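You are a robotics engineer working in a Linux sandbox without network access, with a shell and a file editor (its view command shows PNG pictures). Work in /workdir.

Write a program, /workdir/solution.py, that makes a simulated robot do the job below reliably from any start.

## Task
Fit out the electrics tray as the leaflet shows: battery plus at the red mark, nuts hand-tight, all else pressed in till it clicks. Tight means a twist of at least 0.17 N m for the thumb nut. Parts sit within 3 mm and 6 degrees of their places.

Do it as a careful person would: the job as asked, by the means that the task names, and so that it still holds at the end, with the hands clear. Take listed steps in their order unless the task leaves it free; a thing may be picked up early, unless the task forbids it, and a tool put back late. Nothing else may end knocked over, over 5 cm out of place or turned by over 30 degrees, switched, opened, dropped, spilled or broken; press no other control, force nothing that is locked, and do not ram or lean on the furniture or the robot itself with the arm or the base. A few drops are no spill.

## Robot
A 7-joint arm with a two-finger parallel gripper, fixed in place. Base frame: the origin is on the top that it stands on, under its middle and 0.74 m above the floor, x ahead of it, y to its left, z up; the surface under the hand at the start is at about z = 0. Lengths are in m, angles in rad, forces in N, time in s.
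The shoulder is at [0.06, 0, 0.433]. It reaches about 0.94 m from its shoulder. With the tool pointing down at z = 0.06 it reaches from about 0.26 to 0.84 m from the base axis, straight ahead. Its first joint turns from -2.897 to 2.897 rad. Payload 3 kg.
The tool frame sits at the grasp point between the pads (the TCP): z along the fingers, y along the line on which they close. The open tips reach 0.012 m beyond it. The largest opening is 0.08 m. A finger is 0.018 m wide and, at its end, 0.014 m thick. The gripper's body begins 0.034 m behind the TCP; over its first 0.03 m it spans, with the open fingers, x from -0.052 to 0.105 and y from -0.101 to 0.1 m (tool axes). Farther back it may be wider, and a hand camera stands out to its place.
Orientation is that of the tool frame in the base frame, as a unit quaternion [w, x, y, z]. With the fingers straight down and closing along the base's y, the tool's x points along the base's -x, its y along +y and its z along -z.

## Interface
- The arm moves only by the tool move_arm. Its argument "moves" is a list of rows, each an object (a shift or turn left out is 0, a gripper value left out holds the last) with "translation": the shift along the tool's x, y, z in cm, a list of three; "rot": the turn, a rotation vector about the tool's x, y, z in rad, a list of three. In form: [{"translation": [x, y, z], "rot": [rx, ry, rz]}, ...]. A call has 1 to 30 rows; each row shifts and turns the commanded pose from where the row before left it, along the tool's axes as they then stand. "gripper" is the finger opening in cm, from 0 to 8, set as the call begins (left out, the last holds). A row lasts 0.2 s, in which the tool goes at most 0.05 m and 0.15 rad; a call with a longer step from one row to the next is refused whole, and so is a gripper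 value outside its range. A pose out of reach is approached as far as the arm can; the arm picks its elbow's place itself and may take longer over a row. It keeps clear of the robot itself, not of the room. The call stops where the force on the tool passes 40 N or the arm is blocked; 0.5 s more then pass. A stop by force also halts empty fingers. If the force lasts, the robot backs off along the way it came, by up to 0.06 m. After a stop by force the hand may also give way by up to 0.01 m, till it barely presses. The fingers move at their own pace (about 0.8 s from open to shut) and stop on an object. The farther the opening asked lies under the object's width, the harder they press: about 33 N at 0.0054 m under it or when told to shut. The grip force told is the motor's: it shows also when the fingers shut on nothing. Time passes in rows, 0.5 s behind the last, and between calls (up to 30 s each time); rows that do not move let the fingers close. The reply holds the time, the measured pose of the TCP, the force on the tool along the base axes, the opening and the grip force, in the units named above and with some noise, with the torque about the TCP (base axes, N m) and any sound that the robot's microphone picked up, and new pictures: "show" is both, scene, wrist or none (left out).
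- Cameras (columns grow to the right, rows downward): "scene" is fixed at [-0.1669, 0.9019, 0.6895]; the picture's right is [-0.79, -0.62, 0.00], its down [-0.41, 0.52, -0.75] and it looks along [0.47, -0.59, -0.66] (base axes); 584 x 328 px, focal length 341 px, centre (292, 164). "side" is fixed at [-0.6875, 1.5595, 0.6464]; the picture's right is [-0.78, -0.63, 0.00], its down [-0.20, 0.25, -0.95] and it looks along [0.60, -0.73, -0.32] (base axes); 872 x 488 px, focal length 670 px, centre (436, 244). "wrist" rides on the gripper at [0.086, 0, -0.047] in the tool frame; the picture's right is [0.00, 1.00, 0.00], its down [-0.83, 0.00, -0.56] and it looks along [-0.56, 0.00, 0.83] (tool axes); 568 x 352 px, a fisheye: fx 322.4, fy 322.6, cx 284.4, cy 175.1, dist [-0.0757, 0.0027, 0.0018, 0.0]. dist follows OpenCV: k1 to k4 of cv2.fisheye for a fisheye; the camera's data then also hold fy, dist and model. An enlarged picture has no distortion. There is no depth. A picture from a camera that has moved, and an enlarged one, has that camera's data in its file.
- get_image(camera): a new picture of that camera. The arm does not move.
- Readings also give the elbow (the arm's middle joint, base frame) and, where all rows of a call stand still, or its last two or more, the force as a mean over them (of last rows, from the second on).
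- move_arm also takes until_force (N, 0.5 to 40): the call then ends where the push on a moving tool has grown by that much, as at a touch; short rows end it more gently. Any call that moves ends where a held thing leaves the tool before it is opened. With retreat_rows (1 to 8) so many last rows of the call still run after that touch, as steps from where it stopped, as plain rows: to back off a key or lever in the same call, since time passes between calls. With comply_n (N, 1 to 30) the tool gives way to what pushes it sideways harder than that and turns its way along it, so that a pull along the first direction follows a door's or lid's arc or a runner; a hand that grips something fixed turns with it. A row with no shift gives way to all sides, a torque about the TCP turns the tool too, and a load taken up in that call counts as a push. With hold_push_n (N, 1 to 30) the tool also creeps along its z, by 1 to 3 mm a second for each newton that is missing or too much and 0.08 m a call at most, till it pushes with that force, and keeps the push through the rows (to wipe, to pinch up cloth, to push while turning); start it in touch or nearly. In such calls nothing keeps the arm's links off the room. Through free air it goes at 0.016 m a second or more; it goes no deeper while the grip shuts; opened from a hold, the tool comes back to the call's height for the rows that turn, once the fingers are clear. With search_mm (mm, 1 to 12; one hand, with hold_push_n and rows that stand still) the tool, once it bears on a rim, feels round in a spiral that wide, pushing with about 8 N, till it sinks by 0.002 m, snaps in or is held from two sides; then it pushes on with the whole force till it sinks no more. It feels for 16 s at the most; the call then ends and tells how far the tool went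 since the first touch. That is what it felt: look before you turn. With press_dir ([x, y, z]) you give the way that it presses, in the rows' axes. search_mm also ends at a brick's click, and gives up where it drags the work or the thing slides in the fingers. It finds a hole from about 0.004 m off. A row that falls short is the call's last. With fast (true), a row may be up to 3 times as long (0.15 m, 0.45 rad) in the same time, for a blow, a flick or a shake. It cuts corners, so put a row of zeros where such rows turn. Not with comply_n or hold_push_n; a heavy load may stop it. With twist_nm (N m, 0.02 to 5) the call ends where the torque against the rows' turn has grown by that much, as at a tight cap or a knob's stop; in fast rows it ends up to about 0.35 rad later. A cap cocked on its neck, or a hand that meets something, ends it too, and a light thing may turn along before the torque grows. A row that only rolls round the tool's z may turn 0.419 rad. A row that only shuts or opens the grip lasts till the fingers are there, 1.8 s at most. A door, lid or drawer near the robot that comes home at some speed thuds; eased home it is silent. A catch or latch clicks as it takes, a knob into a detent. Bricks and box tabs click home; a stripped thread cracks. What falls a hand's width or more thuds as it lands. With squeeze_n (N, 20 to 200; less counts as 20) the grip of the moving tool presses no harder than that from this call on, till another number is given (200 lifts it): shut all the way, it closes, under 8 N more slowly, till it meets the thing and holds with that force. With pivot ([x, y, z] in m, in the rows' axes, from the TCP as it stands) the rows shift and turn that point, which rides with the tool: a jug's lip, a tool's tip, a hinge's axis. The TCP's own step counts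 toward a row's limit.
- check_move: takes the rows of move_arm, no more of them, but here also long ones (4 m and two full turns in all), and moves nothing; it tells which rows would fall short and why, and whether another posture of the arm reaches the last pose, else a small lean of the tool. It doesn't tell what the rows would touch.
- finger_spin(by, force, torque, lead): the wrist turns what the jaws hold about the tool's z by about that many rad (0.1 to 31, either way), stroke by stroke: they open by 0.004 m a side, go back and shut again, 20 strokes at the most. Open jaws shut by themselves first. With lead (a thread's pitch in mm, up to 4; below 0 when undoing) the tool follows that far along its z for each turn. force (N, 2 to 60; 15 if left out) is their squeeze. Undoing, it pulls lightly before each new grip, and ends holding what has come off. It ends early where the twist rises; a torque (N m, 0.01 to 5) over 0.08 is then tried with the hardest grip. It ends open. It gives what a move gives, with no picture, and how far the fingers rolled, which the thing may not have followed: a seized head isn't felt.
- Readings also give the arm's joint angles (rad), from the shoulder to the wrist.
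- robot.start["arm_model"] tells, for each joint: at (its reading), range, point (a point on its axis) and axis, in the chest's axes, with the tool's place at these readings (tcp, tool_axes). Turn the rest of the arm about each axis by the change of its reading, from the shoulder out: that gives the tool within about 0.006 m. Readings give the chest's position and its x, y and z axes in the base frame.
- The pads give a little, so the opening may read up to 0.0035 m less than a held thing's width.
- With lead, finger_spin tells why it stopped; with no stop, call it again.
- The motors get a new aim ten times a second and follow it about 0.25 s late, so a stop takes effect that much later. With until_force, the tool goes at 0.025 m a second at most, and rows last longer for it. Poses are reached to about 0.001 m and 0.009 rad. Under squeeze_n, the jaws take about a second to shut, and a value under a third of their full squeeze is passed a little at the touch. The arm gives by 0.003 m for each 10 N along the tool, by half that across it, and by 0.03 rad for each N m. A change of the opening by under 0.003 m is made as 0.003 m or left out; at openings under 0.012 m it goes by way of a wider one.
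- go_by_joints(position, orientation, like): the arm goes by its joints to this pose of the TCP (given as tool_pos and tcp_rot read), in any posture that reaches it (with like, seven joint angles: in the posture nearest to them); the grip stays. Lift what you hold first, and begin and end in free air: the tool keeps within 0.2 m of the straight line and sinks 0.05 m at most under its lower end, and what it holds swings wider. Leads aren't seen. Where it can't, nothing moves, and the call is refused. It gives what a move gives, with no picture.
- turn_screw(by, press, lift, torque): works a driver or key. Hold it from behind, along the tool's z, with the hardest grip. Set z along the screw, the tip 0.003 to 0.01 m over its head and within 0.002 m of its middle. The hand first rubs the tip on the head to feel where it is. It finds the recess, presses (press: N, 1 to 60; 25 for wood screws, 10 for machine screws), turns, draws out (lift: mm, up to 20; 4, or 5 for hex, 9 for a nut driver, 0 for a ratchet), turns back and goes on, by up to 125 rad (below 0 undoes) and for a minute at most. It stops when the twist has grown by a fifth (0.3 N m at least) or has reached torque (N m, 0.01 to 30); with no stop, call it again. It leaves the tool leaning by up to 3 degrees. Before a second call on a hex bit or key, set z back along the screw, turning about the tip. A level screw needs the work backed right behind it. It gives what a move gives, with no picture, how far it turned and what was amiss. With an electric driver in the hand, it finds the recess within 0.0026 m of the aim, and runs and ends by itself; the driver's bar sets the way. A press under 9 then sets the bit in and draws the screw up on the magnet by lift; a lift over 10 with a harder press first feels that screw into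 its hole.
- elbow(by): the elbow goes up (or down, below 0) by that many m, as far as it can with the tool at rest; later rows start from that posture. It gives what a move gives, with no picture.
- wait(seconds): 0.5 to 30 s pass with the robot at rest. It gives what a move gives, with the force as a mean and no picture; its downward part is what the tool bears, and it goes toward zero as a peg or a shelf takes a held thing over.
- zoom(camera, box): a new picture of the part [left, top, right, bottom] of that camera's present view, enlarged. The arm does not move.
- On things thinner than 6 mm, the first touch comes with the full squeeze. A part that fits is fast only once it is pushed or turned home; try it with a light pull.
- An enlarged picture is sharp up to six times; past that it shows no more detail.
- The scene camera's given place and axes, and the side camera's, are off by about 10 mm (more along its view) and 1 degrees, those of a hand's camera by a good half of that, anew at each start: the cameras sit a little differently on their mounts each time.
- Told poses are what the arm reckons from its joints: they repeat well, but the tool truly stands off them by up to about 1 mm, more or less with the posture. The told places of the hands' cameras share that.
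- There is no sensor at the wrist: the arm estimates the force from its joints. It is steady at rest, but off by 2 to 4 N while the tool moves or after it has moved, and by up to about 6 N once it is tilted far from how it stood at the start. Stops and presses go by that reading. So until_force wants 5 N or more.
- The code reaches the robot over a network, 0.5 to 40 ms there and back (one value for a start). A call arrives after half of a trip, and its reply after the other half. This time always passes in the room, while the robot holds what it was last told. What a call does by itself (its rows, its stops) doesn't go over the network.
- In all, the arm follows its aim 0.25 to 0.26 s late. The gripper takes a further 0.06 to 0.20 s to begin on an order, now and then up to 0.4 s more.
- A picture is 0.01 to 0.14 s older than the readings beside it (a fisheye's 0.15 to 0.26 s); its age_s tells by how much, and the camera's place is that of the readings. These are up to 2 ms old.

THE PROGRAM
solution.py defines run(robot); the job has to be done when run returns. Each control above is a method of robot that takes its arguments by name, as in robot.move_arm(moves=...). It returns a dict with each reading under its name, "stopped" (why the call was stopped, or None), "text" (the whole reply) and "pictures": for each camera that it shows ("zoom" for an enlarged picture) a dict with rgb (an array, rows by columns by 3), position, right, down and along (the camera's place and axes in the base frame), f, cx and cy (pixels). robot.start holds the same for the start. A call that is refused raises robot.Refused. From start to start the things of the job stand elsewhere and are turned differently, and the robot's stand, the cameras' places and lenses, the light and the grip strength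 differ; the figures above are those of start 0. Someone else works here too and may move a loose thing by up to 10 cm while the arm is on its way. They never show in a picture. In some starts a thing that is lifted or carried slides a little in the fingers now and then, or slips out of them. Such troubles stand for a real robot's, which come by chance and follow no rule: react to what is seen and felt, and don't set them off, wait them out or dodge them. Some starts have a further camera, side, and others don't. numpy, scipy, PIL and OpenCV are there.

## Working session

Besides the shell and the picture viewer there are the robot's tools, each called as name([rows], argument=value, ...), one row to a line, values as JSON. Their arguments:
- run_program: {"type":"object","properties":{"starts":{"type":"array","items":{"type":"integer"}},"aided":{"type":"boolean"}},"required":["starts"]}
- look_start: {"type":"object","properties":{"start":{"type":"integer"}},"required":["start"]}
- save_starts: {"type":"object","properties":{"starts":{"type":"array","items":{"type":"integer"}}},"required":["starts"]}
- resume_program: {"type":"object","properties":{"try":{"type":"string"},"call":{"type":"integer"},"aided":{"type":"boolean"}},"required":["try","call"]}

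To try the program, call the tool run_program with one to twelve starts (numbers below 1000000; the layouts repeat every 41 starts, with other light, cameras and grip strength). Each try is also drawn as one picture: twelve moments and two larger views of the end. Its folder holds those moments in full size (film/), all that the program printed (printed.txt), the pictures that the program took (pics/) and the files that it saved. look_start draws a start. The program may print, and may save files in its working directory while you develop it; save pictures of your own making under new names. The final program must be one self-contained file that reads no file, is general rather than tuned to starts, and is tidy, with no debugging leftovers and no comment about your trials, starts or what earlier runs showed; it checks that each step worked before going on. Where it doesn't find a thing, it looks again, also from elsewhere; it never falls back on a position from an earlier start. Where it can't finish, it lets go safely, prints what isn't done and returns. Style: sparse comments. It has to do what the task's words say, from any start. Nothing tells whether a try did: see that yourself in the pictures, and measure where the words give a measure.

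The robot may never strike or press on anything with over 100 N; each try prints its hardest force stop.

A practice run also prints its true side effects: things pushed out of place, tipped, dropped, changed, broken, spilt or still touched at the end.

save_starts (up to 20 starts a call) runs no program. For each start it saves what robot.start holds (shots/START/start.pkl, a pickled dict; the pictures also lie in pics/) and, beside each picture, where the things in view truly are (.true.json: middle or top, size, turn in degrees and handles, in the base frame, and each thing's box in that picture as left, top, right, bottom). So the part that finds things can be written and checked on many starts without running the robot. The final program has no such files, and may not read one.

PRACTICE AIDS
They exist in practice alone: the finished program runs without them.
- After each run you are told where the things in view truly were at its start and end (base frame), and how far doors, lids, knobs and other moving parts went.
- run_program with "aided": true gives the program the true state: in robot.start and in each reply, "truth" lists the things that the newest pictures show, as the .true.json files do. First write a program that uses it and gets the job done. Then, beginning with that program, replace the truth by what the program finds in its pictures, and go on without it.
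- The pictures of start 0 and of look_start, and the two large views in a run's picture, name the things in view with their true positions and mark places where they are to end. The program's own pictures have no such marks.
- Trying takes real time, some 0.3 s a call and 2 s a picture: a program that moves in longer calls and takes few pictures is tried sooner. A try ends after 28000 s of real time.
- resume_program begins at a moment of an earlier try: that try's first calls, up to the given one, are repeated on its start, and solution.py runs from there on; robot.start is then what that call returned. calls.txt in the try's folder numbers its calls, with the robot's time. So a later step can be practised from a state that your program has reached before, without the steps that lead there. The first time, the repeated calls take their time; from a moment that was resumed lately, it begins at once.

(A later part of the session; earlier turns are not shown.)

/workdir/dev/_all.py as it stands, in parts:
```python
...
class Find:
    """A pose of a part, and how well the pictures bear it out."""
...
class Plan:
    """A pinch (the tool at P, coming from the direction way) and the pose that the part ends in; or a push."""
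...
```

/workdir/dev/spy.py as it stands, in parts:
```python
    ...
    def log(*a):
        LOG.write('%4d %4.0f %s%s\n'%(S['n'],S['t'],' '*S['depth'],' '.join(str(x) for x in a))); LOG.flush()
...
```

```bash
cd /workdir; cat > dev/lg.sh <<'E'
#!/bin/bash
# lg.sh run [from call] [to call]: compact log
awk -v a=${2:-0} -v b=${3:-99999} '$1+0>=a && $1+0<=b' /workdir/runs/$1/log.txt | python3 -c "
import sys,re
last=None;view=''
for l in sys.stdin:
    l=l.rstrip()
    m=re.match(r'\s*(\d+)\s+(\d+) (.*)',l)
    if not m: print(l); continue
    n,t,r=m.groups(); s=r.strip()
    if s.startswith('view'): view+='v'+s.split()[1]+' '; continue
    if s.startswith(('seek','release','= True','finish','pick ','recover')) and not (s.startswith('seek') and int(n)>70): continue
    r=re.sub(r'\s+',' ',r).replace('[ ','[').replace(' ]',']').replace('. ',' ').replace('.]',']').replace('stopped in row ','r').replace('[0 0 1] ','')
    r=re.sub(r'z\[([-\d.]+), ([-\d.]+), ([-\d.]+)\] ',lambda m:'' if float(m[3])>0.995 else 'z%s,%s,%s '%m.groups(),r)
    r=re.sub(r'next_step <[^>]*> \[[^\]]*\] =','next',r); r=re.sub(r'locate <[^>]*> _ =','locate',r); r=re.sub(r'^ ?(insert|park|set_down) \S+ \S+ \S+/\S+',r'\1',r); r=re.sub(r'descend \[[^\]]*\]/\S+','descend',r); r=re.sub(r'drive \[[^\]]*\]/\S+ \[[^\]]*\]','drive',r); r=r.replace('Find(','(').replace('Plan(','(')
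    if r==last: continue
    last=r; print(n,view+r.strip()[:190]); view=''
"
E
chmod +x dev/lg.sh; dev/lg.sh 038_start26
```

```text
0 SEGMENT 0
58 ###### [30 A fuse -8]
58 inspect <30 A fuse [304.9 -10 17.9]>
64 v12 v13 locate ([304.1 -10.1 18.2] 0.91 R) ERR[-0 -0.2 0.2] tilt 0/0
64 next (1.3 30 A fuse P=[304.1 -10.1 35.4]/y-89,t0 Seat-8^0 w5 )
69 v14 sighted True ([304 -9.4 18.2] 0.80 R) ERR[-0.1 0.5 0.2] tilt 0/0 moved 0.7
75 descend 5.21 = -0.18
78 insert [30 A fuse -8]
83 v15 in_hand 0.70 shift [-0.1 0.2 -0.2] turn [-0.1 1.2 0.1] w3.7 ERR[0.3 -0.1 -0.9] tilt 1/1
90 move [-7.5 -48.1 50.3] F [-0.5 -1.5 3.8] w3.7 ['heard: snap', 'r12: UF']
90 drive = -1.17
95 v16 sighted True ([-8.2 -48.9 34.5] 0.84 R) ERR[-0.4 -1.5 0.5] tilt 0/1 moved 1.5
95 ###### [20 A fuse -28]
95 next (6.7 20 A fuse P=[289.2 18.6 21.6]/y85,t0 floor w19 )
101 v17 sighted True ([288.2 7 11.4] z0.08,1.0,0.0 0.68 R) ERR[-0.3 -0.1 -0.6] tilt 89/90 moved 0.4
104 descend 5.30 = -0.21
107 set_down [20 A fuse -28]
107 free_spot <20 A fuse None> [13 0 2.5]/y0,t90 19.00 [289.8 18.4 54.4] [20 A fuse -28] = [-68 -135 2.5]/y22,t90
112 v18 in_hand 0.59 shift [-0.5 -0.4 -0.6] turn [0.3 1.4 -0.5] w17.7 ERR[0.6 0.9 0.1] tilt 91/89
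115 move [-86.7 -143.3 12.8] F [0.2 -0.5 1.5] w17.7 ['r5: UF']
116 move [-86.8 -143.2 12.7] F [0.5 -0.5 2.3] w17.7 ['r3: UF']
119 next (3.1 20 A fuse P=[-87 -143.2 15.5]/y-157,t45 Slot-98^4 w19 )
124 v19 sighted True ([-77 -139.6 2.5] z-0.91,-0.41,0.0 0.83 R) ERR[-0.6 0.4 -0.5] tilt 89/90 moved 1.3
127 descend 5.30 = -0.65
130 park [20 A fuse -98]
134 v20 in_hand 0.75 shift [0.8 -0.6 1.1] turn [0.3 -2.9 -0.3] w17.5 ERR[0.5 -0.3 -0.2] tilt 2/6
137 descend = 0.13
139 inspect <20 A fuse [-98 -48 34.5]>
145 v21 v22 locate ([-96.7 -48.2 32.9] z0.33,-0.0,0.94 0.81 free) ERR[0.1 -0.9 -1.1] tilt 19/26
145 next (1.7 20 A fuse P=[-97.9 -48.3 52.5]/y-179,t-15 Seat-28^0 w19 )
150 v23 sighted True ([-96.9 -48.2 32.9] z0.33,-0.01,0.94 0.76 R) ERR[-0.1 -0.8 -1.1] tilt 19/26 moved 0.3
156 descend 5.26 = -0.07
159 insert [20 A fuse -28]
163 v24 in_hand 0.74 shift [0.4 0.5 -1.2] turn [-0.2 -9.7 -0.1] w17.7 ERR[-0.3 -0.5 0.3] tilt 9/7
170 move [-38.1 -47.6 49.5] F [-0.7 -1.4 2.7] w17.7 ['heard: snap', 'r12: UF']
170 drive = -0.29
175 v25 sighted True ([-28.1 -47.9 34.5] 0.86 R) ERR[-0.5 -0.5 0.5] tilt 0/2 moved 0.3
175 ###### [10 A fuse -48]
175 next (1.1 10 A fuse P=[180 -10.1 35.1]/y0,t0 Seat-48^0 w19 )
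180 v26 sighted True ([180.1 -10.1 17.8] 0.79 R) ERR[-0.3 -0.9 -0.2] tilt 0/0 moved 0.1
185 descend 5.21 = -0.47
188 insert [10 A fuse -48]
193 v27 in_hand 0.88 shift [-0.3 0.1 -0.3] turn [0 -1.3 -0.1] w17.7 ERR[0.6 0.2 0.6] tilt 1/0
196 move [-48.3 -47.8 60.9] F [-2.7 -0.9 3] w17.7 ['r6: UF']
198 move [-48.1 -47.7 50.6] F [0 0.2 3.1] w17.7 ['heard: snap', 'r12: UF']
198 drive = -0.33
203 v28 sighted True ([-47.5 -48 34.5] 0.95 R) ERR[-0.2 -0.7 0.5] tilt 0/2 moved 0.3
203 ###### [15 A fuse -68]
203 next (5.8 15 A fuse P=[322.3 209.3 12.8]/y-247,t0 floor w19 )
208 v29 sighted True ([321.5 211.7 2.6] z0.38,-0.92,0.0 0.94 R) ERR[-0.2 -1.1 -0.4] tilt 89/90 moved 1.0
211 descend 5.30 = -0.61
214 set_down [15 A fuse -68]
214 free_spot <15 A fuse None> [13 0 2.5]/y0,t90 19.00 [322.4 208.9 46.5] [15 A fuse -68] = [-105 -128 2.5]/y-247,t90
219 v30 in_hand 0.89 shift [0.1 0.7 0.3] turn [-0 0.3 -0.3] w17.7 ERR[0.1 -1.5 -0.2] tilt 89/90
222 move [-99.8 -138.7 12.7] F [-1.1 -2.6 0.9] w17.7 ['r5: UF']
223 move [-99.4 -139.3 12.8] F [0.5 -1.6 1.4] w17.7 ['r3: UF']
226 next (3.2 15 A fuse P=[-97.1 -147.2 15.5]/y-67,t45 Slot180^2 w19 )
231 v31 sighted True ([-102 -136.2 2.5] z0.38,-0.92,-0.0 0.82 R) ERR[-0.2 -0.4 -0.5] tilt 90/90 moved 0.8
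234 descend 5.30 = -0.43
237 park [15 A fuse 180]
238 !refused go_by_joints it found no way there; nothing moved
242 v32 in_hand 0.80 shift [0.2 0.4 0.4] turn [-0 -2.5 0] w17.5 ERR[0.3 0.2 -0.1] tilt 8/11
245 descend = 0.68
247 inspect <15 A fuse [180 -10 18.5]>
253 v33 v34 locate ([179.4 -10.1 17.4] z-0.22,-0.01,0.98 0.89 free) ERR[-0.2 -0.2 -0.6] tilt 12/16
253 next (1.5 15 A fuse P=[176.5 -10.2 35.1]/y0,t-15 Seat-68^0 w19 )
258 v35 sighted True ([179.6 -10.2 17.4] z-0.22,-0.01,0.98 0.83 R) ERR[0 -0.3 -0.6] tilt 12/16 moved 0.3
261 descend 7.38 = -0.54
264 insert [15 A fuse -68]
269 v36 in_hand 0.81 shift [-3 0.1 1.1] turn [-0.1 -1 -0] w17.7 ERR[-1.1 0.1 -0.9] tilt 1/3
273 move [-66.9 -47.7 51] F [0.9 -0.2 2.4] w17.7 ['heard: snap', 'r12: UF']
273 drive = -1.92
278 v37 sighted True ([-66.7 -48 34.5] 0.93 R) ERR[0.5 -0.6 0.5] tilt 0/2 moved 2.2
278 ###### [10 A fuse -88]
278 next (1.1 10 A fuse P=[242.3 -10 35.5]/y0,t0 Seat-88^0 w19 )
283 v38 sighted True ([241.8 -10.1 18.2] 0.81 R) ERR[-0.7 -0.9 0.2] tilt 0/0 moved 0.5
287 descend 5.21 = -0.02
290 insert [10 A fuse -88]
295 v39 in_hand 0.76 shift [-0.5 0.5 -0.6] turn [-0.2 0.7 0.1] w17.7 ERR[1.2 -0.8 0.1] tilt 0/1
299 move [-86.6 -47.5 50.6] F [-0.3 -0.6 2.9] w17.7 ['heard: snap', 'r11: UF']
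299 drive = -0.58
304 v40 sighted True ([-87.5 -47.9 34.5] 0.93 R) ERR[0.2 0.2 0.5] tilt 0/2 moved 0.3
304 ###### [5 A fuse -108]
304 inspect <5 A fuse [369.7 44.7 5.1]>
312 v41 v42 locate ([371.1 44.6 6.2] z-0.46,0.86,0.21 0.96 free) ERR[-0.1 0.1 0.2] tilt 77/77
312 next (7.9 5 A fuse P=[369.8 40.7 19.3]/y27,t19 floor w19 )
317 v43 sighted True ([371.6 44.7 6.2] z-0.45,0.87,0.21 0.78 R) ERR[0.3 0.2 0.2] tilt 77/77 moved 0.5
321 descend 14.00 = 0.35
324 set_down [5 A fuse -108]
324 free_spot <5 A fuse None> [13 0 2.5]/y0,t90 19.00 [370.7 39 52.9] [5 A fuse -108] = [-140 -167 2.5]/y-269,t90
329 v44 in_hand 0.75 shift [-0.5 0.3 -0.8] turn [0.1 -0.5 -0.2] w17.5 ERR[0.8 -0.2 -0.2] tilt 90/90
332 move [-131.7 -176.7 13.4] F [0.1 -0.2 0.8] w17.5 ['r6: UF']
333 move [-130.4 -176.2 13.5] F [0.4 -1.1 0.8] w17.5 ['r3: UF']
334 move [-130.9 -176.3 13.6] F [0.5 -1.3 -0.6] w17.5 ['r3: UF']
337 next (2.7 5 A fuse P=[-139.6 -187.9 15.5]/y-89,t45 Slot180^2 w19 )
342 v45 sighted True ([-140.9 -176.5 2.5] z-0.0,-1.0,-0.0 0.71 R) ERR[-0.2 -0.4 -0.5] tilt 90/90 moved 1.2
348 descend 5.30 = 0.35
351 park [5 A fuse 180]
356 v46 in_hand 0.83 shift [0.4 0.6 0.6] turn [-0.2 -2.6 0.2] w17.7 ERR[0.7 -0.2 -0.6] tilt 8/11
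362 descend = 0.18
364 inspect <5 A fuse [180 -10 18.5]>
370 v47 v48 locate ([179.2 -9.9 17.4] z-0.19,-0.01,0.98 0.90 free) ERR[-0.4 -0 -0.6] tilt 11/16
370 next (1.4 5 A fuse P=[174.3 -10.1 34.5]/y0,t-10 Seat-108^0 w19 )
375 v49 sighted True ([179.4 -10 17.4] z-0.19,-0.01,0.98 0.89 R) ERR[-0.2 -0.1 -0.6] tilt 11/16 moved 0.3
381 descend 7.41 = 0.31
384 insert [5 A fuse -108]
390 v50 in_hand 0.82 shift [-3.6 0.3 0.6] turn [-0.2 -2.7 0.1] w17.7 ERR[-1.9 -0.8 -1.8] tilt 2/5
394 move [-104.2 -47.7 53.4] F [1.9 0.9 -2.7] w17.7 ['heard: snap', 'r10: UF']
394 drive = -0.06
399 v51 sighted True ([-108.5 -48.2 34.5] 0.89 R) ERR[-1.1 -0.1 -1.5] tilt 0/2 moved 0.3
399 review _
405 v52 v53 sighted 30 A fuse False None
405 inspect <30 A fuse [-8.2 -48.9 34.5]>
411 v54 v55 locate ([-8 -48.2 33.8] 0.85 R) ERR[-0.2 -0.8 -0.2] tilt 0/1
411 sighted 20 A fuse True ([-28 -47.9 34.5] 0.73 R) ERR[-0.5 -0.5 0.5] tilt 0/1 moved 0.2
411 sighted 10 A fuse True ([-48 -48 34.5] 0.90 R) ERR[-0.6 -0.6 0.5] tilt 0/1 moved 0.6
411 sighted 15 A fuse True ([-67.9 -48 34.5] 0.84 R) ERR[-0.7 -0.7 0.5] tilt 0/1 moved 1.2
411 sighted 10 A fuse True ([-88.1 -48 34.5] 0.89 R) ERR[-0.4 0.1 0.5] tilt 0/1 moved 0.6
411 sighted 5 A fuse False None
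411 inspect <5 A fuse [-108.5 -48.2 34.5]>
417 v56 v57 locate ([-107.4 -48.1 35.4] 0.87 R) ERR[0.1 -0 -0.6] tilt 0/2
417 ###### [fuse cover -58]
417 next (3.4 fuse cover P=[211.8 -72.1 30.1]/y0,t-7 Seat-58^0 w34 )
422 v58 sighted True ([255.6 -72.1 20.3] 0.95 R) moved 0.1
426 descend 14.00 = 0.89
429 insert [fuse cover -58]
434 v59 in_hand 0.90 shift [0.5 -0.6 0.5] turn [-0 0.2 -0.1] w33.5
438 move [-102.3 -47.3 46.9] F [-1.4 -0.6 3.4] w33.5 ['heard: snap', 'r11: UF']
438 drive = -0.68
443 v60 sighted True ([-58.3 -47.9 36.5] 0.88 R) moved 0.5
443 review _
449 v61 v62 sighted fuse cover True ([-58 -48.1 36.4] 0.91 R) moved 0.4
```

```bash
cd /workdir; dev/lg.sh 038_start13 | grep -v -E "sighted True|descend|move \[" | head -100 | cut -c1-200
```

```text
0 SEGMENT 0
58 ###### [30 A fuse -8]
58 next (3.9 30 A fuse P=[317.9 190.9 15]/y-156,t-20 Slot-98^5 w19 )
68 park [30 A fuse -98]
73 v13 in_hand 0.90 shift [0.5 -0.3 0.7] turn [0.1 -1.1 -0.1] w17.8 ERR[-0.4 -1.1 2.5] tilt 12/12
78 inspect <30 A fuse [-98 -48 34.5]>
84 v14 v15 locate ([-97.6 -47.4 33.2] z0.41,-0.01,0.91 0.94 free) ERR[-0 -0.8 -0.8] tilt 24/26
84 next (2.0 30 A fuse P=[-96.2 -47.7 51.7]/y0,t25 Seat-8^0 w19 )
95 insert [30 A fuse -8]
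100 v17 in_hand 0.79 shift [-0.8 -1.1 2.4] turn [-0 0.8 0] w17.9 ERR[-3.1 -1.2 -2.4] tilt 0/2
107 drive = -0.55
112 press <30 A fuse [-8.6 -48 34.5]> [30 A fuse -8]
122 ###### [20 A fuse -28]
122 next (6.9 20 A fuse P=[358.5 27.6 23.5]/y-257,t5 floor w19 )
134 set_down [20 A fuse -28]
134 free_spot <20 A fuse None> [13 0 2.5]/y0,t90 19.00 [359.2 25.5 57.9] [20 A fuse -28] = [-107 -180 2.5]/y0,t90
138 v21 in_hand 0.78 shift [-0.3 0.6 -0.4] turn [-0.1 1.2 -0.1] w17.9 ERR[-1.2 -0.9 0.5] tilt 88/90
145 next (3.0 20 A fuse P=[-128.3 -179.7 15.5]/y-179,t45 Slot-98^4 w19 )
156 park [20 A fuse -98]
160 v23 in_hand 0.75 shift [-1.4 0.5 0.3] turn [-0 -11.3 0.1] w17.9 ERR[0.8 -1.2 -0.8] tilt 5/5
169 inspect <20 A fuse [-98 -48 34.5]>
176 v24 v25 locate ([-96.6 -47.2 33] z0.27,-0.01,0.96 0.84 free) ERR[0.2 -1.2 -1] tilt 15/26
176 next (1.4 20 A fuse P=[-97.9 -47.5 52.9]/y-179,t-15 Seat-28^0 w19 )
187 insert [20 A fuse -28]
190 v27 in_hand 0.74 shift [-0.3 -0.8 -0.5] turn [0.5 -0.9 -0.1] w17.9 ERR[0.1 -0.6 -0.1] tilt 0/4
194 drive = -0.41
199 ###### [10 A fuse -48]
199 next (1.0 10 A fuse P=[180 -10.1 35.1]/y0,t0 Seat-48^0 w19 )
213 insert [10 A fuse -48]
218 v30 in_hand 0.88 shift [0.5 -0.6 0.7] turn [0.1 0.6 -0] w17.9 ERR[-1.5 -0.5 -1.7] tilt 0/1
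222 drive = -1.58
227 ###### [15 A fuse -68]
227 inspect <15 A fuse [363.3 9.1 9.8]>
234 v32 v33 locate ([363.3 9.1 9.7] z0.73,0.39,-0.56 0.91 free) ERR[-0.8 -1.5 0.7] tilt 123/125
234 next (7.2 15 A fuse P=[366.9 7.4 21]/y-161,t-28 floor w19 )
247 set_down [15 A fuse -68]
247 free_spot <15 A fuse None> [-13 0 2.5]/y0,t-90 19.00 [366.8 7.5 55.1] [15 A fuse -68] = [-85 -128 2.5]/y-67,t-90
252 v35 in_hand 0.84 shift [-0.4 -0.8 -0.4] turn [-0.1 0.2 0.3] w17.9 ERR[-1 -2.5 0.8] tilt 89/91
259 next (3.1 15 A fuse P=[-77.4 -147 15.3]/y-67,t50 Slot180^2 w19 )
270 park [15 A fuse 180]
271 !refused go_by_joints it found no way there; nothing moved
276 v37 in_hand 0.72 shift [0.2 -0.6 0.4] turn [0.2 -2.5 -0.2] w17.9 ERR[-0 -0.5 -0.1] tilt 8/11
282 inspect <15 A fuse [180 -10 18.5]>
288 v38 v39 locate ([178.8 -9.8 17.4] z-0.15,0.0,0.99 0.82 free) ERR[-1.5 -0.6 -0.6] tilt 8/16
288 next (1.1 15 A fuse P=[172 -9.8 34.4]/y0,t-10 Seat-68^0 w19 )
301 insert [15 A fuse -68]
306 v41 in_hand 0.75 shift [0.2 -0.7 0.2] turn [0.2 -11.7 -0] w17.9 ERR[-1 -0.7 -1.2] tilt 11/7
310 drive = -1.21
315 ###### [10 A fuse -88]
315 next (1.1 10 A fuse P=[304.2 -10 35.9]/y0,t0 Seat-88^0 w19 )
327 insert [10 A fuse -88]
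328 !refused go_by_joints it found no way there; nothing moved
333 v44 in_hand 0.87 shift [0.6 -0.7 0.9] turn [0.2 0.4 -0.1] w17.9 ERR[-1.6 -1.1 -1.5] tilt 0/1
340 drive = -1.35
345 ###### [5 A fuse -108]
345 next (10.6 5 A fuse P=[257.1 20 22.8]/y-262,t0 floor w25 SKEW) (4s cpu)
346 !pick Trouble there is no clear way to a place
346 next (10.6 5 A fuse P=[257.1 20 22.8]/y-262,t0 floor w25 SKEW) (4s cpu)
347 !pick Trouble there is no clear way to a place
347 next (10.6 5 A fuse P=[257.1 20 22.8]/y-262,t0 floor w25 SKEW) (4s cpu)
348 !pick Trouble there is no clear way to a place
348 next (10.6 5 A fuse P=[257.1 20 22.8]/y-262,t0 floor w25 SKEW) (4s cpu)
349 !pick Trouble there is no clear way to a place
349 next (10.6 5 A fuse P=[257.1 20 22.8]/y-262,t0 floor w25 SKEW) (4s cpu)
350 !pick Trouble there is no clear way to a place
350 next (10.6 5 A fuse P=[257.1 20 22.8]/y-262,t0 floor w25 SKEW) (4s cpu)
351 !pick Trouble there is no clear way to a place
351 next (10.6 5 A fuse P=[257.1 20 22.8]/y-262,t0 floor w25 SKEW) (4s cpu)
352 !pick Trouble there is no clear way to a place
352 next (10.6 5 A fuse P=[257.1 20 22.8]/y-262,t0 floor w25 SKEW) (4s cpu)
353 !pick Trouble there is no clear way to a place
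353 next (10.6 5 A fuse P=[257.1 20 22.8]/y-262,t0 floor w25 SKEW) (4s cpu)
354 !pick Trouble there is no clear way to a place
354 next (10.6 5 A fuse P=[257.1 20 22.8]/y-262,t0 floor w25 SKEW) (4s cpu)
355 !pick Trouble there is no clear way to a place
355 next (10.6 5 A fuse P=[257.1 20 22.8]/y-262,t0 floor w25 SKEW) (4s cpu)
356 !pick Trouble there is no clear way to a place
356 next (10.6 5 A fuse P=[257.1 20 22.8]/y-262,t0 floor w25 SKEW) (4s cpu)
357 !pick Trouble there is no clear way to a place
357 next (10.6 5 A fuse P=[257.1 20 22.8]/y-262,t0 floor w25 SKEW) (4s cpu)
358 !pick Trouble there is no clear way to a place
358 next (10.6 5 A fuse P=[257.1 20 22.8]/y-262,t0 floor w25 SKEW) (4s cpu)
359 !pick Trouble there is no clear way to a place
359 next (10.6 5 A fuse P=[257.1 20 22.8]/y-262,t0 floor w25 SKEW) (4s cpu)
360 !pick Trouble there is no clear way to a place
360 next (10.6 5 A fuse P=[257.1 20 22.8]/y-262,t0 floor w25 SKEW) (4s cpu)
361 !pick Trouble there is no clear way to a place
361 next (10.6 5 A fuse P=[257.1 20 22.8]/y-262,t0 floor w25 SKEW) (4s cpu)
362 !pick Trouble there is no clear way to a place
362 next (10.6 5 A fuse P=[257.1 20 22.8]/y-262,t0 floor w25 SKEW) (4s cpu)
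363 !pick Trouble there is no clear way to a place
363 next (10.6 5 A fuse P=[257.1 20 22.8]/y-262,t0 floor w25 SKEW) (4s cpu)
364 !pick Trouble there is no clear way to a place
364 next (10.6 5 A fuse P=[257.1 20 22.8]/y-262,t0 floor w25 SKEW) (4s cpu)
365 !pick Trouble there is no clear way to a place
365 next (10.6 5 A fuse P=[257.1 20 22.8]/y-262,t0 floor w25 SKEW) (4s cpu)
366 !pick Trouble there is no clear way to a place
366 next (10.6 5 A fuse P=[257.1 20 22.8]/y-262,t0 floor w25 SKEW) (4s cpu)
367 !pick Trouble there is no clear way to a place
367 next (10.6 5 A fuse P=[257.1 20 22.8]/y-262,t0 floor w25 SKEW) (4s cpu)
```

```bash
cd /workdir; dev/lg.sh 038_start17 130 330| grep -v -E "descend" | head -90 | cut -c1-200
```

```text
133 v21 sighted True ([241.3 111.9 11.3] z-0.96,0.27,0.0 0.90 R) ERR[0.3 -0.1 -0.7] tilt 89/90 moved 0.2
142 set_down [10 A fuse -48]
142 free_spot <10 A fuse None> [13 0 2.5]/y0,t90 19.00 [242.7 111.5 55.5] [10 A fuse -48] = [-148 -175 2.5]/y22,t90
146 v22 in_hand 0.70 shift [-0.2 0.5 -0.3] turn [0.1 0.1 0.1] w17.9 ERR[0.8 -0.7 0.2] tilt 90/90
149 move [-155.7 -176.9 13] F [0.1 0.6 1.2] w17.9 ['r5: UF']
150 move [-156 -176.8 13] F [-0.2 0.1 1.9] w17.9 ['r3: UF']
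153 next (3.0 10 A fuse P=[-168 -182.5 15.5]/y-157,t45 Slot-98^4 w19 )
158 v23 sighted True ([-158.3 -177 2.5] z-0.92,-0.38,-0.0 0.96 R) ERR[-0.3 1 -0.5] tilt 90/90 moved 1.4
166 park [10 A fuse -98]
170 v24 in_hand 0.73 shift [-0.2 0.1 -0.2] turn [-0.1 0.3 0] w17.9 ERR[-1.1 0.2 -1.3] tilt 6/6
178 inspect <10 A fuse [-98 -48 34.5]>
185 v25 v26 locate ([-97.2 -48.5 33.7] z-0.91,0.01,0.42 0.75 free) ERR[0.8 -0.5 -0.3] tilt 65/26
185 next (0.3 10 A fuse P=[-105.8 -48.2 49]/y-180,t60 Seat-48^0 w19 )
189 v27 sighted True ([-97.3 -47.9 33.7] z-0.91,0.0,0.42 0.75 R) ERR[0.7 0.1 -0.3] tilt 65/26 moved 0.6
198 insert [10 A fuse -48]
199 go_b [-88.4 -35.9 148.3] F [-0.9 0.9 -0.7] w0.0 ['stopped: the held thing left the tool']
199 !insert Trouble the arm was stopped on its way
199 hunt <10 A fuse None>
207 v28 v29 seek 10 A fuse ([-39.1 -19.9 34.4] z-0.01,0.02,-1.0 0.86 free) 0s
207 inspect <10 A fuse [-39.1 -19.9 34.4]>
213 v30 v31 locate ([-39.1 -19.8 34.1] z-0.0,0.0,-1.0 0.85 R) ERR[-0.1 0.2 0.1] tilt 179/180
213 next (none) (5s cpu)
213 inspect <10 A fuse [-39.1 -19.8 34.1]>
219 v32 v33 locate ([-39.1 -19.8 34.1] z-0.0,0.0,-1.0 0.84 R) ERR[-0.1 0.2 0.1] tilt 179/180
219 next (none) (5s cpu)
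219 inspect <10 A fuse [-39.1 -19.8 34.1]>
225 v34 v35 locate ([-39.1 -19.8 34.1] z-0.0,-0.0,-1.0 0.85 R) ERR[-0.1 0.2 0.1] tilt 179/180
225 next (none) (5s cpu)
225 inspect <10 A fuse [-39.1 -19.8 34.1]>
231 v36 v37 locate ([-39.1 -19.8 34.1] z-0.0,0.0,-1.0 0.85 R) ERR[-0.1 0.2 0.1] tilt 180/180
231 next (none) (5s cpu)
231 inspect <10 A fuse [-39.1 -19.8 34.1]>
237 v38 v39 locate ([-39.1 -19.8 34.1] z-0.0,0.0,-1.0 0.85 R) ERR[-0.1 0.2 0.1] tilt 180/180
237 next (none) (4s cpu)
237 ###### [15 A fuse -68]
237 next (6.7 15 A fuse P=[375.9 99 13.7]/y8,t-5 floor w19 )
242 v40 sighted True ([370.8 98.1 2.8] z0.14,-0.99,0.0 0.69 R) ERR[0.8 0.1 -0.2] tilt 89/90 moved 0.6
251 set_down [15 A fuse -68]
251 free_spot <15 A fuse None> [13 0 2.5]/y0,t90 19.00 [376.7 99.6 48.8] [15 A fuse -68] = [-30.8 -130.8 2.5]/y45,t90
256 v41 in_hand 0.79 shift [0.1 1.2 0.2] turn [0.1 -1 0.4] w17.5 ERR[1 -1.3 -1.1] tilt 89/90
259 move [-34.3 -142.6 13] F [-0.9 0.4 1] w17.5 ['r5: UF']
262 next (3.1 15 A fuse P=[-45.9 -145.4 15.5]/y-134,t45 Slot-98^4 w19 )
267 v42 sighted True ([-39.1 -136.6 2.5] z-0.7,-0.72,0.0 0.95 R) ERR[-0.1 0.4 -0.5] tilt 89/90 moved 1.6
274 park [15 A fuse -98]
278 v43 in_hand 0.72 shift [-0.1 0.3 -0.1] turn [-0 -0.9 0] w17.9 ERR[-1.6 -0.7 -0.7] tilt 4/6
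286 inspect <15 A fuse [-98 -48 34.5]>
293 v44 v45 locate ([-96.6 -47.6 32.7] z0.3,-0.0,0.95 0.90 free) ERR[1.4 -0.6 -1.3] tilt 17/26
293 next (1.6 15 A fuse P=[-97.8 -47.7 52.3]/y0,t15 Seat-68^0 w19 )
297 v46 sighted True ([-96.7 -47.6 32.7] z0.3,-0.0,0.95 0.95 R) ERR[1.3 -0.6 -1.3] tilt 17/26 moved 0.1
304 insert [15 A fuse -68]
307 v47 in_hand 0.77 shift [0.9 0 1.4] turn [-0.2 1.8 0.1] w17.9 ERR[-2.7 0.2 -1.9] tilt 2/6
311 move [-62.6 -47.8 52.5] F [3.2 1.3 0.7] w17.9 ['heard: snap', 'r12: UF']
311 drive = -1.79
316 v48 sighted True ([-69.7 -48 34.5] 0.72 R) ERR[-1.7 0 0.5] tilt 0/2 moved 0.6
316 ###### [10 A fuse -88]
316 inspect <10 A fuse [-39.1 -19.8 34.1]>
322 v49 v50 locate ([-39.2 -19.7 34.2] z0.0,-0.0,-1.0 0.86 R) ERR[-0.2 0.3 0.2] tilt 180/180
322 next (none) (14s cpu)
322 inspect <10 A fuse [-39.2 -19.7 34.2]>
328 v51 v52 locate ([-39.2 -19.7 34.2] z0.0,-0.0,-1.0 0.85 R) ERR[-0.2 0.3 0.2] tilt 180/180
328 next (none) (13s cpu)
328 inspect <10 A fuse [-39.2 -19.7 34.2]>
```

```bash
cd /workdir; dev/lg.sh 038_start19 215 260| head -24 | cut -c1-220;  dev/lg.sh 038_start19 | grep -E "next|####" | head -20; echo; dev/lg.sh 038_start27 | grep -v -E "descend.* = -?[01]\.|sighted True|move \[.*UF'\]$|free_spot" | cut -c1-200
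```

```text
216 v33 locate ([334.7 -10.1 18.2] 0.89 free) ERR[-0.4 1.2 0.2] tilt 4/0
216 next (1.2 15 A fuse P=[342.9 -10.2 34.4]/y0,t5 Seat-68^0 w19 )
220 v34 sighted True ([334.5 -10 18.2] 0.73 R) ERR[-0.7 1.3 0.2] tilt 4/0 moved 0.3
223 descend 7.31 = 0.22
226 insert [15 A fuse -68]
232 v35 in_hand 0.87 shift [-0.4 1.1 -0.5] turn [-0.4 -2.9 0.1] w17.9 ERR[-0.9 0.9 -0.5] tilt 2/4
236 move [-76.1 -46.6 49.4] F [0.6 0.7 1.4] w17.9 ['heard: snap', 'r12: UF']
236 drive = -1.20
241 v36 sighted True ([-67 -47.9 34.5] 0.97 R) ERR[0.9 0.2 0.5] tilt 0/1 moved 1.9
241 ###### [10 A fuse -88]
241 next (8.3 10 A fuse P=[272.8 194.3 12.8]/y-110,t0 floor w21 SKEW)
246 v37 sighted True ([274.1 199.8 2.6] z0.52,0.86,-0.0 0.88 R) ERR[0.4 1.1 -0.4] tilt 90/90 moved 0.6
249 descend 5.30 = -0.13
254 v38 in_hand 0.83 shift [-0.1 1.2 0] turn [-3.6 0.7 5.4] w18.5 ERR[0.7 0.9 -1] tilt 89/90
254 ending <10 A fuse None> 20.31 [10 A fuse -88] = (none)
254 set_down None
254 !free_spot Trouble there is no free spot for the 10 A fuse
254 !set_down Trouble there is no free spot for the 10 A fuse
254 ending <10 A fuse None> 20.31 [10 A fuse -88] = (none)
254 set_down None
254 !free_spot Trouble there is no free spot for the 10 A fuse
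254 !set_down Trouble there is no free spot for the 10 A fuse
254 ending <10 A fuse None> 20.31 [10 A fuse -88] = (none)
254 set_down None
54 ###### [30 A fuse -8]
54 next (6.1 30 A fuse P=[289.7 46.7 23.2]/y-175,t-5 floor w19 )
66 next (6.1 30 A fuse P=[289.9 46.8 22.8]/y-175,t-5 floor w19 )
91 next (3.0 30 A fuse P=[442.6 167.7 15.5]/y67,t45 Slot-98^4 w19 )
121 next (2.2 30 A fuse P=[-97.8 -49.2 53]/y0,t20 Seat-8^0 w19 )
148 ###### [20 A fuse -28]
155 next (1.2 20 A fuse P=[210.9 -10.2 35.8]/y0,t0 Seat-28^0 w19 )
184 ###### [10 A fuse -48]
184 next (1.2 10 A fuse P=[174.2 -10.1 35.2]/y-179,t0 Seat-48^0 w19 )
209 ###### [15 A fuse -68]
216 next (1.2 15 A fuse P=[342.9 -10.2 34.4]/y0,t5 Seat-68^0 w19 )
241 ###### [10 A fuse -88]
241 next (8.3 10 A fuse P=[272.8 194.3 12.8]/y-110,t0 floor w21 SKEW)
254 ###### [5 A fuse -108]
254 ###### [10 A fuse -88]
254 ###### [5 A fuse -108]
254 ###### [10 A fuse -88]
254 ###### [5 A fuse -108]
254 ###### [10 A fuse -88]
254 ###### [5 A fuse -108]

0 SEGMENT 0
56 ###### [30 A fuse -8]
56 next (1.2 30 A fuse P=[309.9 -9.9 35.3]/y0,t0 Seat-8^0 w19 )
66 insert [30 A fuse -8]
71 v13 in_hand 0.81 shift [-0.1 -1.1 -0.1] turn [0.1 -0.1 -0.1] w17.9 ERR[-0 0.1 -0.7] tilt 0/0
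75 drive = -1.03
80 ###### [20 A fuse -28]
80 next (7.4 20 A fuse P=[335.3 129.7 21.8]/y54,t0 floor w19 )
91 set_down [20 A fuse -28]
95 v16 in_hand 0.58 shift [0.6 -0.8 0.8] turn [-0 -0.7 -0.3] w17.9 ERR[-0.6 0.1 -0.6] tilt 89/90
101 next (3.4 20 A fuse P=[434.1 175.1 15.5]/y-134,t45 Slot-98^4 w19 )
112 park [20 A fuse -98]
117 v18 in_hand 0.74 shift [-0.2 0.3 -0.3] turn [-0.2 -2.3 0.2] w17.9 ERR[0.4 -0.2 -1.1] tilt 3/6
125 inspect <20 A fuse [-98 -48 34.5]>
132 v19 v20 locate ([-96.8 -47.6 32.9] z0.33,-0.0,0.94 0.82 free) ERR[1.2 -0.6 -1.1] tilt 19/26
132 next (1.7 20 A fuse P=[-97.9 -47.6 52.9]/y-180,t-20 Seat-28^0 w19 )
146 insert [20 A fuse -28]
150 v22 in_hand 0.56 shift [2 -0.5 -1.5] turn [0.4 -10.4 -0.5] w17.9 ERR[2.1 -1 1] tilt 10/6
154 drive = 2.82
158 v23 in_hand 0.84 shift [-0.2 -0.6 -0.2] turn [-0.8 2.5 0.2] w17.9 ERR[1.1 0.4 0.5] tilt 2/5
165 drive = 4.33
169 v24 in_hand 0.79 shift [-0.6 -0.1 0.3] turn [-0.3 20.8 0.2] w17.9 ERR[0 -0.1 -0.5] tilt 20/18
176 drive = -0.70
181 ###### [10 A fuse -48]
181 next (0.8 10 A fuse P=[180 -10.2 35.1]/y0,t0 Seat-48^0 w19 )
195 insert [10 A fuse -48]
196 go_b [93.1 -0.3 155.3] F [0.3 -0.6 0] w0.0 ['stopped: the held thing left the tool']
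196 !insert Trouble the arm was stopped on its way
196 hunt <10 A fuse None>
208 v27 v28 seek 10 A fuse ([93.3 -1.4 27.4] z-0.51,-0.86,0.0 0.96 R) 0s
208 next (6.2 10 A fuse P=[94.2 0 39.6]/y-120,t15 floor w19 )
222 set_down [10 A fuse -48]
226 v30 in_hand 0.72 shift [-2 -1.2 1.2] turn [0 0.3 -0.2] w17.9 ERR[-0.8 0.2 -2.4] tilt 90/90
232 next (3.0 10 A fuse P=[-127.5 -183.1 15.5]/y-157,t45 Slot-98^4 w19 )
242 park [10 A fuse -98]
246 v32 in_hand 0.86 shift [0 0.1 0.1] turn [0 -2.5 0] w17.9 ERR[0.9 -0.4 -0.4] tilt 3/6
251 inspect <10 A fuse [-98 -48 34.5]>
258 v33 v34 locate ([-96.6 -48 32.6] z0.34,0.01,0.94 0.91 free) ERR[1.4 -0 -1.4] tilt 19/26
258 next (1.7 10 A fuse P=[-97.7 -47.9 52.8]/y-179,t-20 Seat-48^0 w19 )
269 insert [10 A fuse -48]
273 v36 in_hand 0.84 shift [-0.3 -1.5 -0.3] turn [0.6 -4.1 -0.1] w17.9 ERR[-0.4 0.3 -0.3] tilt 4/6
279 drive = -1.27
284 ###### [15 A fuse -68]
284 next (6.4 15 A fuse P=[293.2 34.5 23]/y-161,t0 floor w19 )
294 descend 4.00 = 3.13
295 !pick Trouble the fingers met something beside the 15 A fuse
295 inspect <15 A fuse [294.8 35.1 11.2]>
302 v39 v40 locate ([295 35 11.3] z0.95,0.32,-0.0 0.88 R) ERR[0 -0 -0.7] tilt 90/90
302 next (6.8 15 A fuse P=[293.4 34.4 22.3]/y18,t5 floor w19 )
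316 set_down [15 A fuse -68]
321 v42 in_hand 0.77 shift [0.3 -0.6 0.5] turn [0.1 2.5 -0.2] w17.9 ERR[-0.8 -1.3 -0.7] tilt 92/90
327 next (2.6 15 A fuse P=[-82.9 -147.4 15.5]/y-112,t45 Slot180^2 w19 )
339 park [15 A fuse 180]
344 v44 in_hand 0.75 shift [-0.2 -1.4 -0.3] turn [0.4 -0 -0.4] w17.9 ERR[1 -0.4 -0.9] tilt 11/11
350 inspect <15 A fuse [180 -10 18.5]>
357 v45 v46 locate ([179.5 -10 17.5] z-0.22,0.01,0.98 0.89 free) ERR[-0.5 0 -0.5] tilt 12/16
357 next (1.3 15 A fuse P=[174.4 -9.8 34.7]/y0,t-10 Seat-68^0 w19 )
368 insert [15 A fuse -68]
373 v48 in_hand 0.60 shift [-0.5 0 -0.6] turn [0.3 -1.2 -0.2] w18.0 ERR[-0.7 -2.3 -1.3] tilt 1/3
380 drive = -1.13
385 ###### [10 A fuse -88]
385 next (1.1 10 A fuse P=[247.2 -10 35.9]/y0,t0 Seat-88^0 w19 )
396 insert [10 A fuse -88]
400 v51 in_hand 0.83 shift [0.1 -1.2 0.1] turn [0 -0.7 -0.1] w17.9 ERR[-0.6 -0 -0.9] tilt 0/0
404 drive = -0.93
409 ###### [5 A fuse -108]
409 next (1.2 5 A fuse P=[267.1 -10 35.9]/y-180,t0 Seat-108^0 w19 )
421 insert [5 A fuse -108]
426 v54 in_hand 0.88 shift [0.7 -1.4 0.8] turn [-0.1 -0.4 0] w17.9 ERR[0.7 0.2 0.3] tilt 0/0
431 drive = 9.29
431 !insert Trouble the 5 A fuse slipped from the fingers
431 hunt <5 A fuse None>
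441 v55 v56 seek 5 A fuse ([-108.3 -47.5 36.7] z-0.02,0.66,0.75 0.87 free) 1s
441 inspect <5 A fuse [-108.3 -47.5 36.7]>
447 v57 v58 locate ([-108.2 -47.4 36.9] z-0.03,0.65,0.76 0.91 free) ERR[-0.2 -0.4 -1.1] tilt 40/40
447 next (4.6 5 A fuse P=[-108.6 -41.5 52.5]/y-268,t30 Seat-108^0 w5 )
463 insert [5 A fuse -108]
467 v60 in_hand 0.61 shift [-0.1 -0.6 -0.1] turn [-0.1 -0.2 -0.2] w3.9 ERR[0.2 -0.1 -0.3] tilt 0/2
474 move [-109.1 -54 50.3] F [-2.4 -0.1 16.6] w3.9 ['heard: snap']
474 drive = -1.29
479 v61 sighted False ([-108.2 -49.4 34.5] 0.85 R) ERR[-0.2 -1.4 0.5] tilt 0/0 HIDDEN moved 2.0
479 inspect <5 A fuse [-108.4 -47.6 34.5]>
485 v62 v63 locate ([-108.3 -48.2 33.8] 0.92 free) ERR[-0.3 -0.2 -0.2] tilt 4/0
485 review _
491 v64 v65 sighted 30 A fuse False None
491 inspect <30 A fuse [-7.5 -47.9 34.5]>
497 v66 v67 locate ([-8.1 -48 33.8] 0.86 R) ERR[-0.1 0 -0.2] tilt 0/0
497 sighted 20 A fuse True ([-27.9 -47.9 34.5] 0.78 R) ERR[0.1 0.1 0.5] tilt 0/1 moved 1.2
497 sighted 10 A fuse True ([-47.7 -48 34.5] 0.89 R) ERR[0.3 -0 0.5] tilt 0/1 moved 0.3
497 sighted 15 A fuse True ([-67.8 -47.8 34.5] 0.85 R) ERR[0.2 0.2 0.5] tilt 0/1 moved 1.1
497 sighted 10 A fuse True ([-87.6 -47.8 34.5] 0.82 R) ERR[0.4 0.2 -0.5] tilt 0/2 moved 0.2
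497 sighted 5 A fuse False None
497 inspect <5 A fuse [-108.3 -48.2 33.8]>
503 v68 v69 locate ([-108 -48 33.5] 0.86 R) ERR[-0 0 -0.5] tilt 0/0
503 ###### [fuse cover -58]
503 next (3.3 fuse cover P=[211.3 -72 32.2]/y-180,t7 Seat-58^0 w34 )
513 descend 13.25 = 12.91
514 !pick Trouble the fingers met something beside the fuse cover
514 inspect <fuse cover [255 -71.9 19.9]>
522 v71 v72 locate ([233.7 -50.3 20.3] 0.75 R)
522 next (2.4 fuse cover P=[204.5 -49.5 34.1]/y-1,t0 Seat-58^0 w34 )
536 insert [fuse cover -58]
537 !refused go_by_joints it found no way there; nothing moved
542 v74 in_hand 0.93 shift [0.4 -1.1 0.4] turn [-0.5 0.4 -0.3] w33.4
546 drive = -0.77
551 review _
557 v76 v77 sighted fuse cover True ([-58 -48.1 36.4] 0.89 R) moved 0.4Exception ignored on flushing sys.stdout:
BrokenPipeError: [Errno 32] Broken pipe
```

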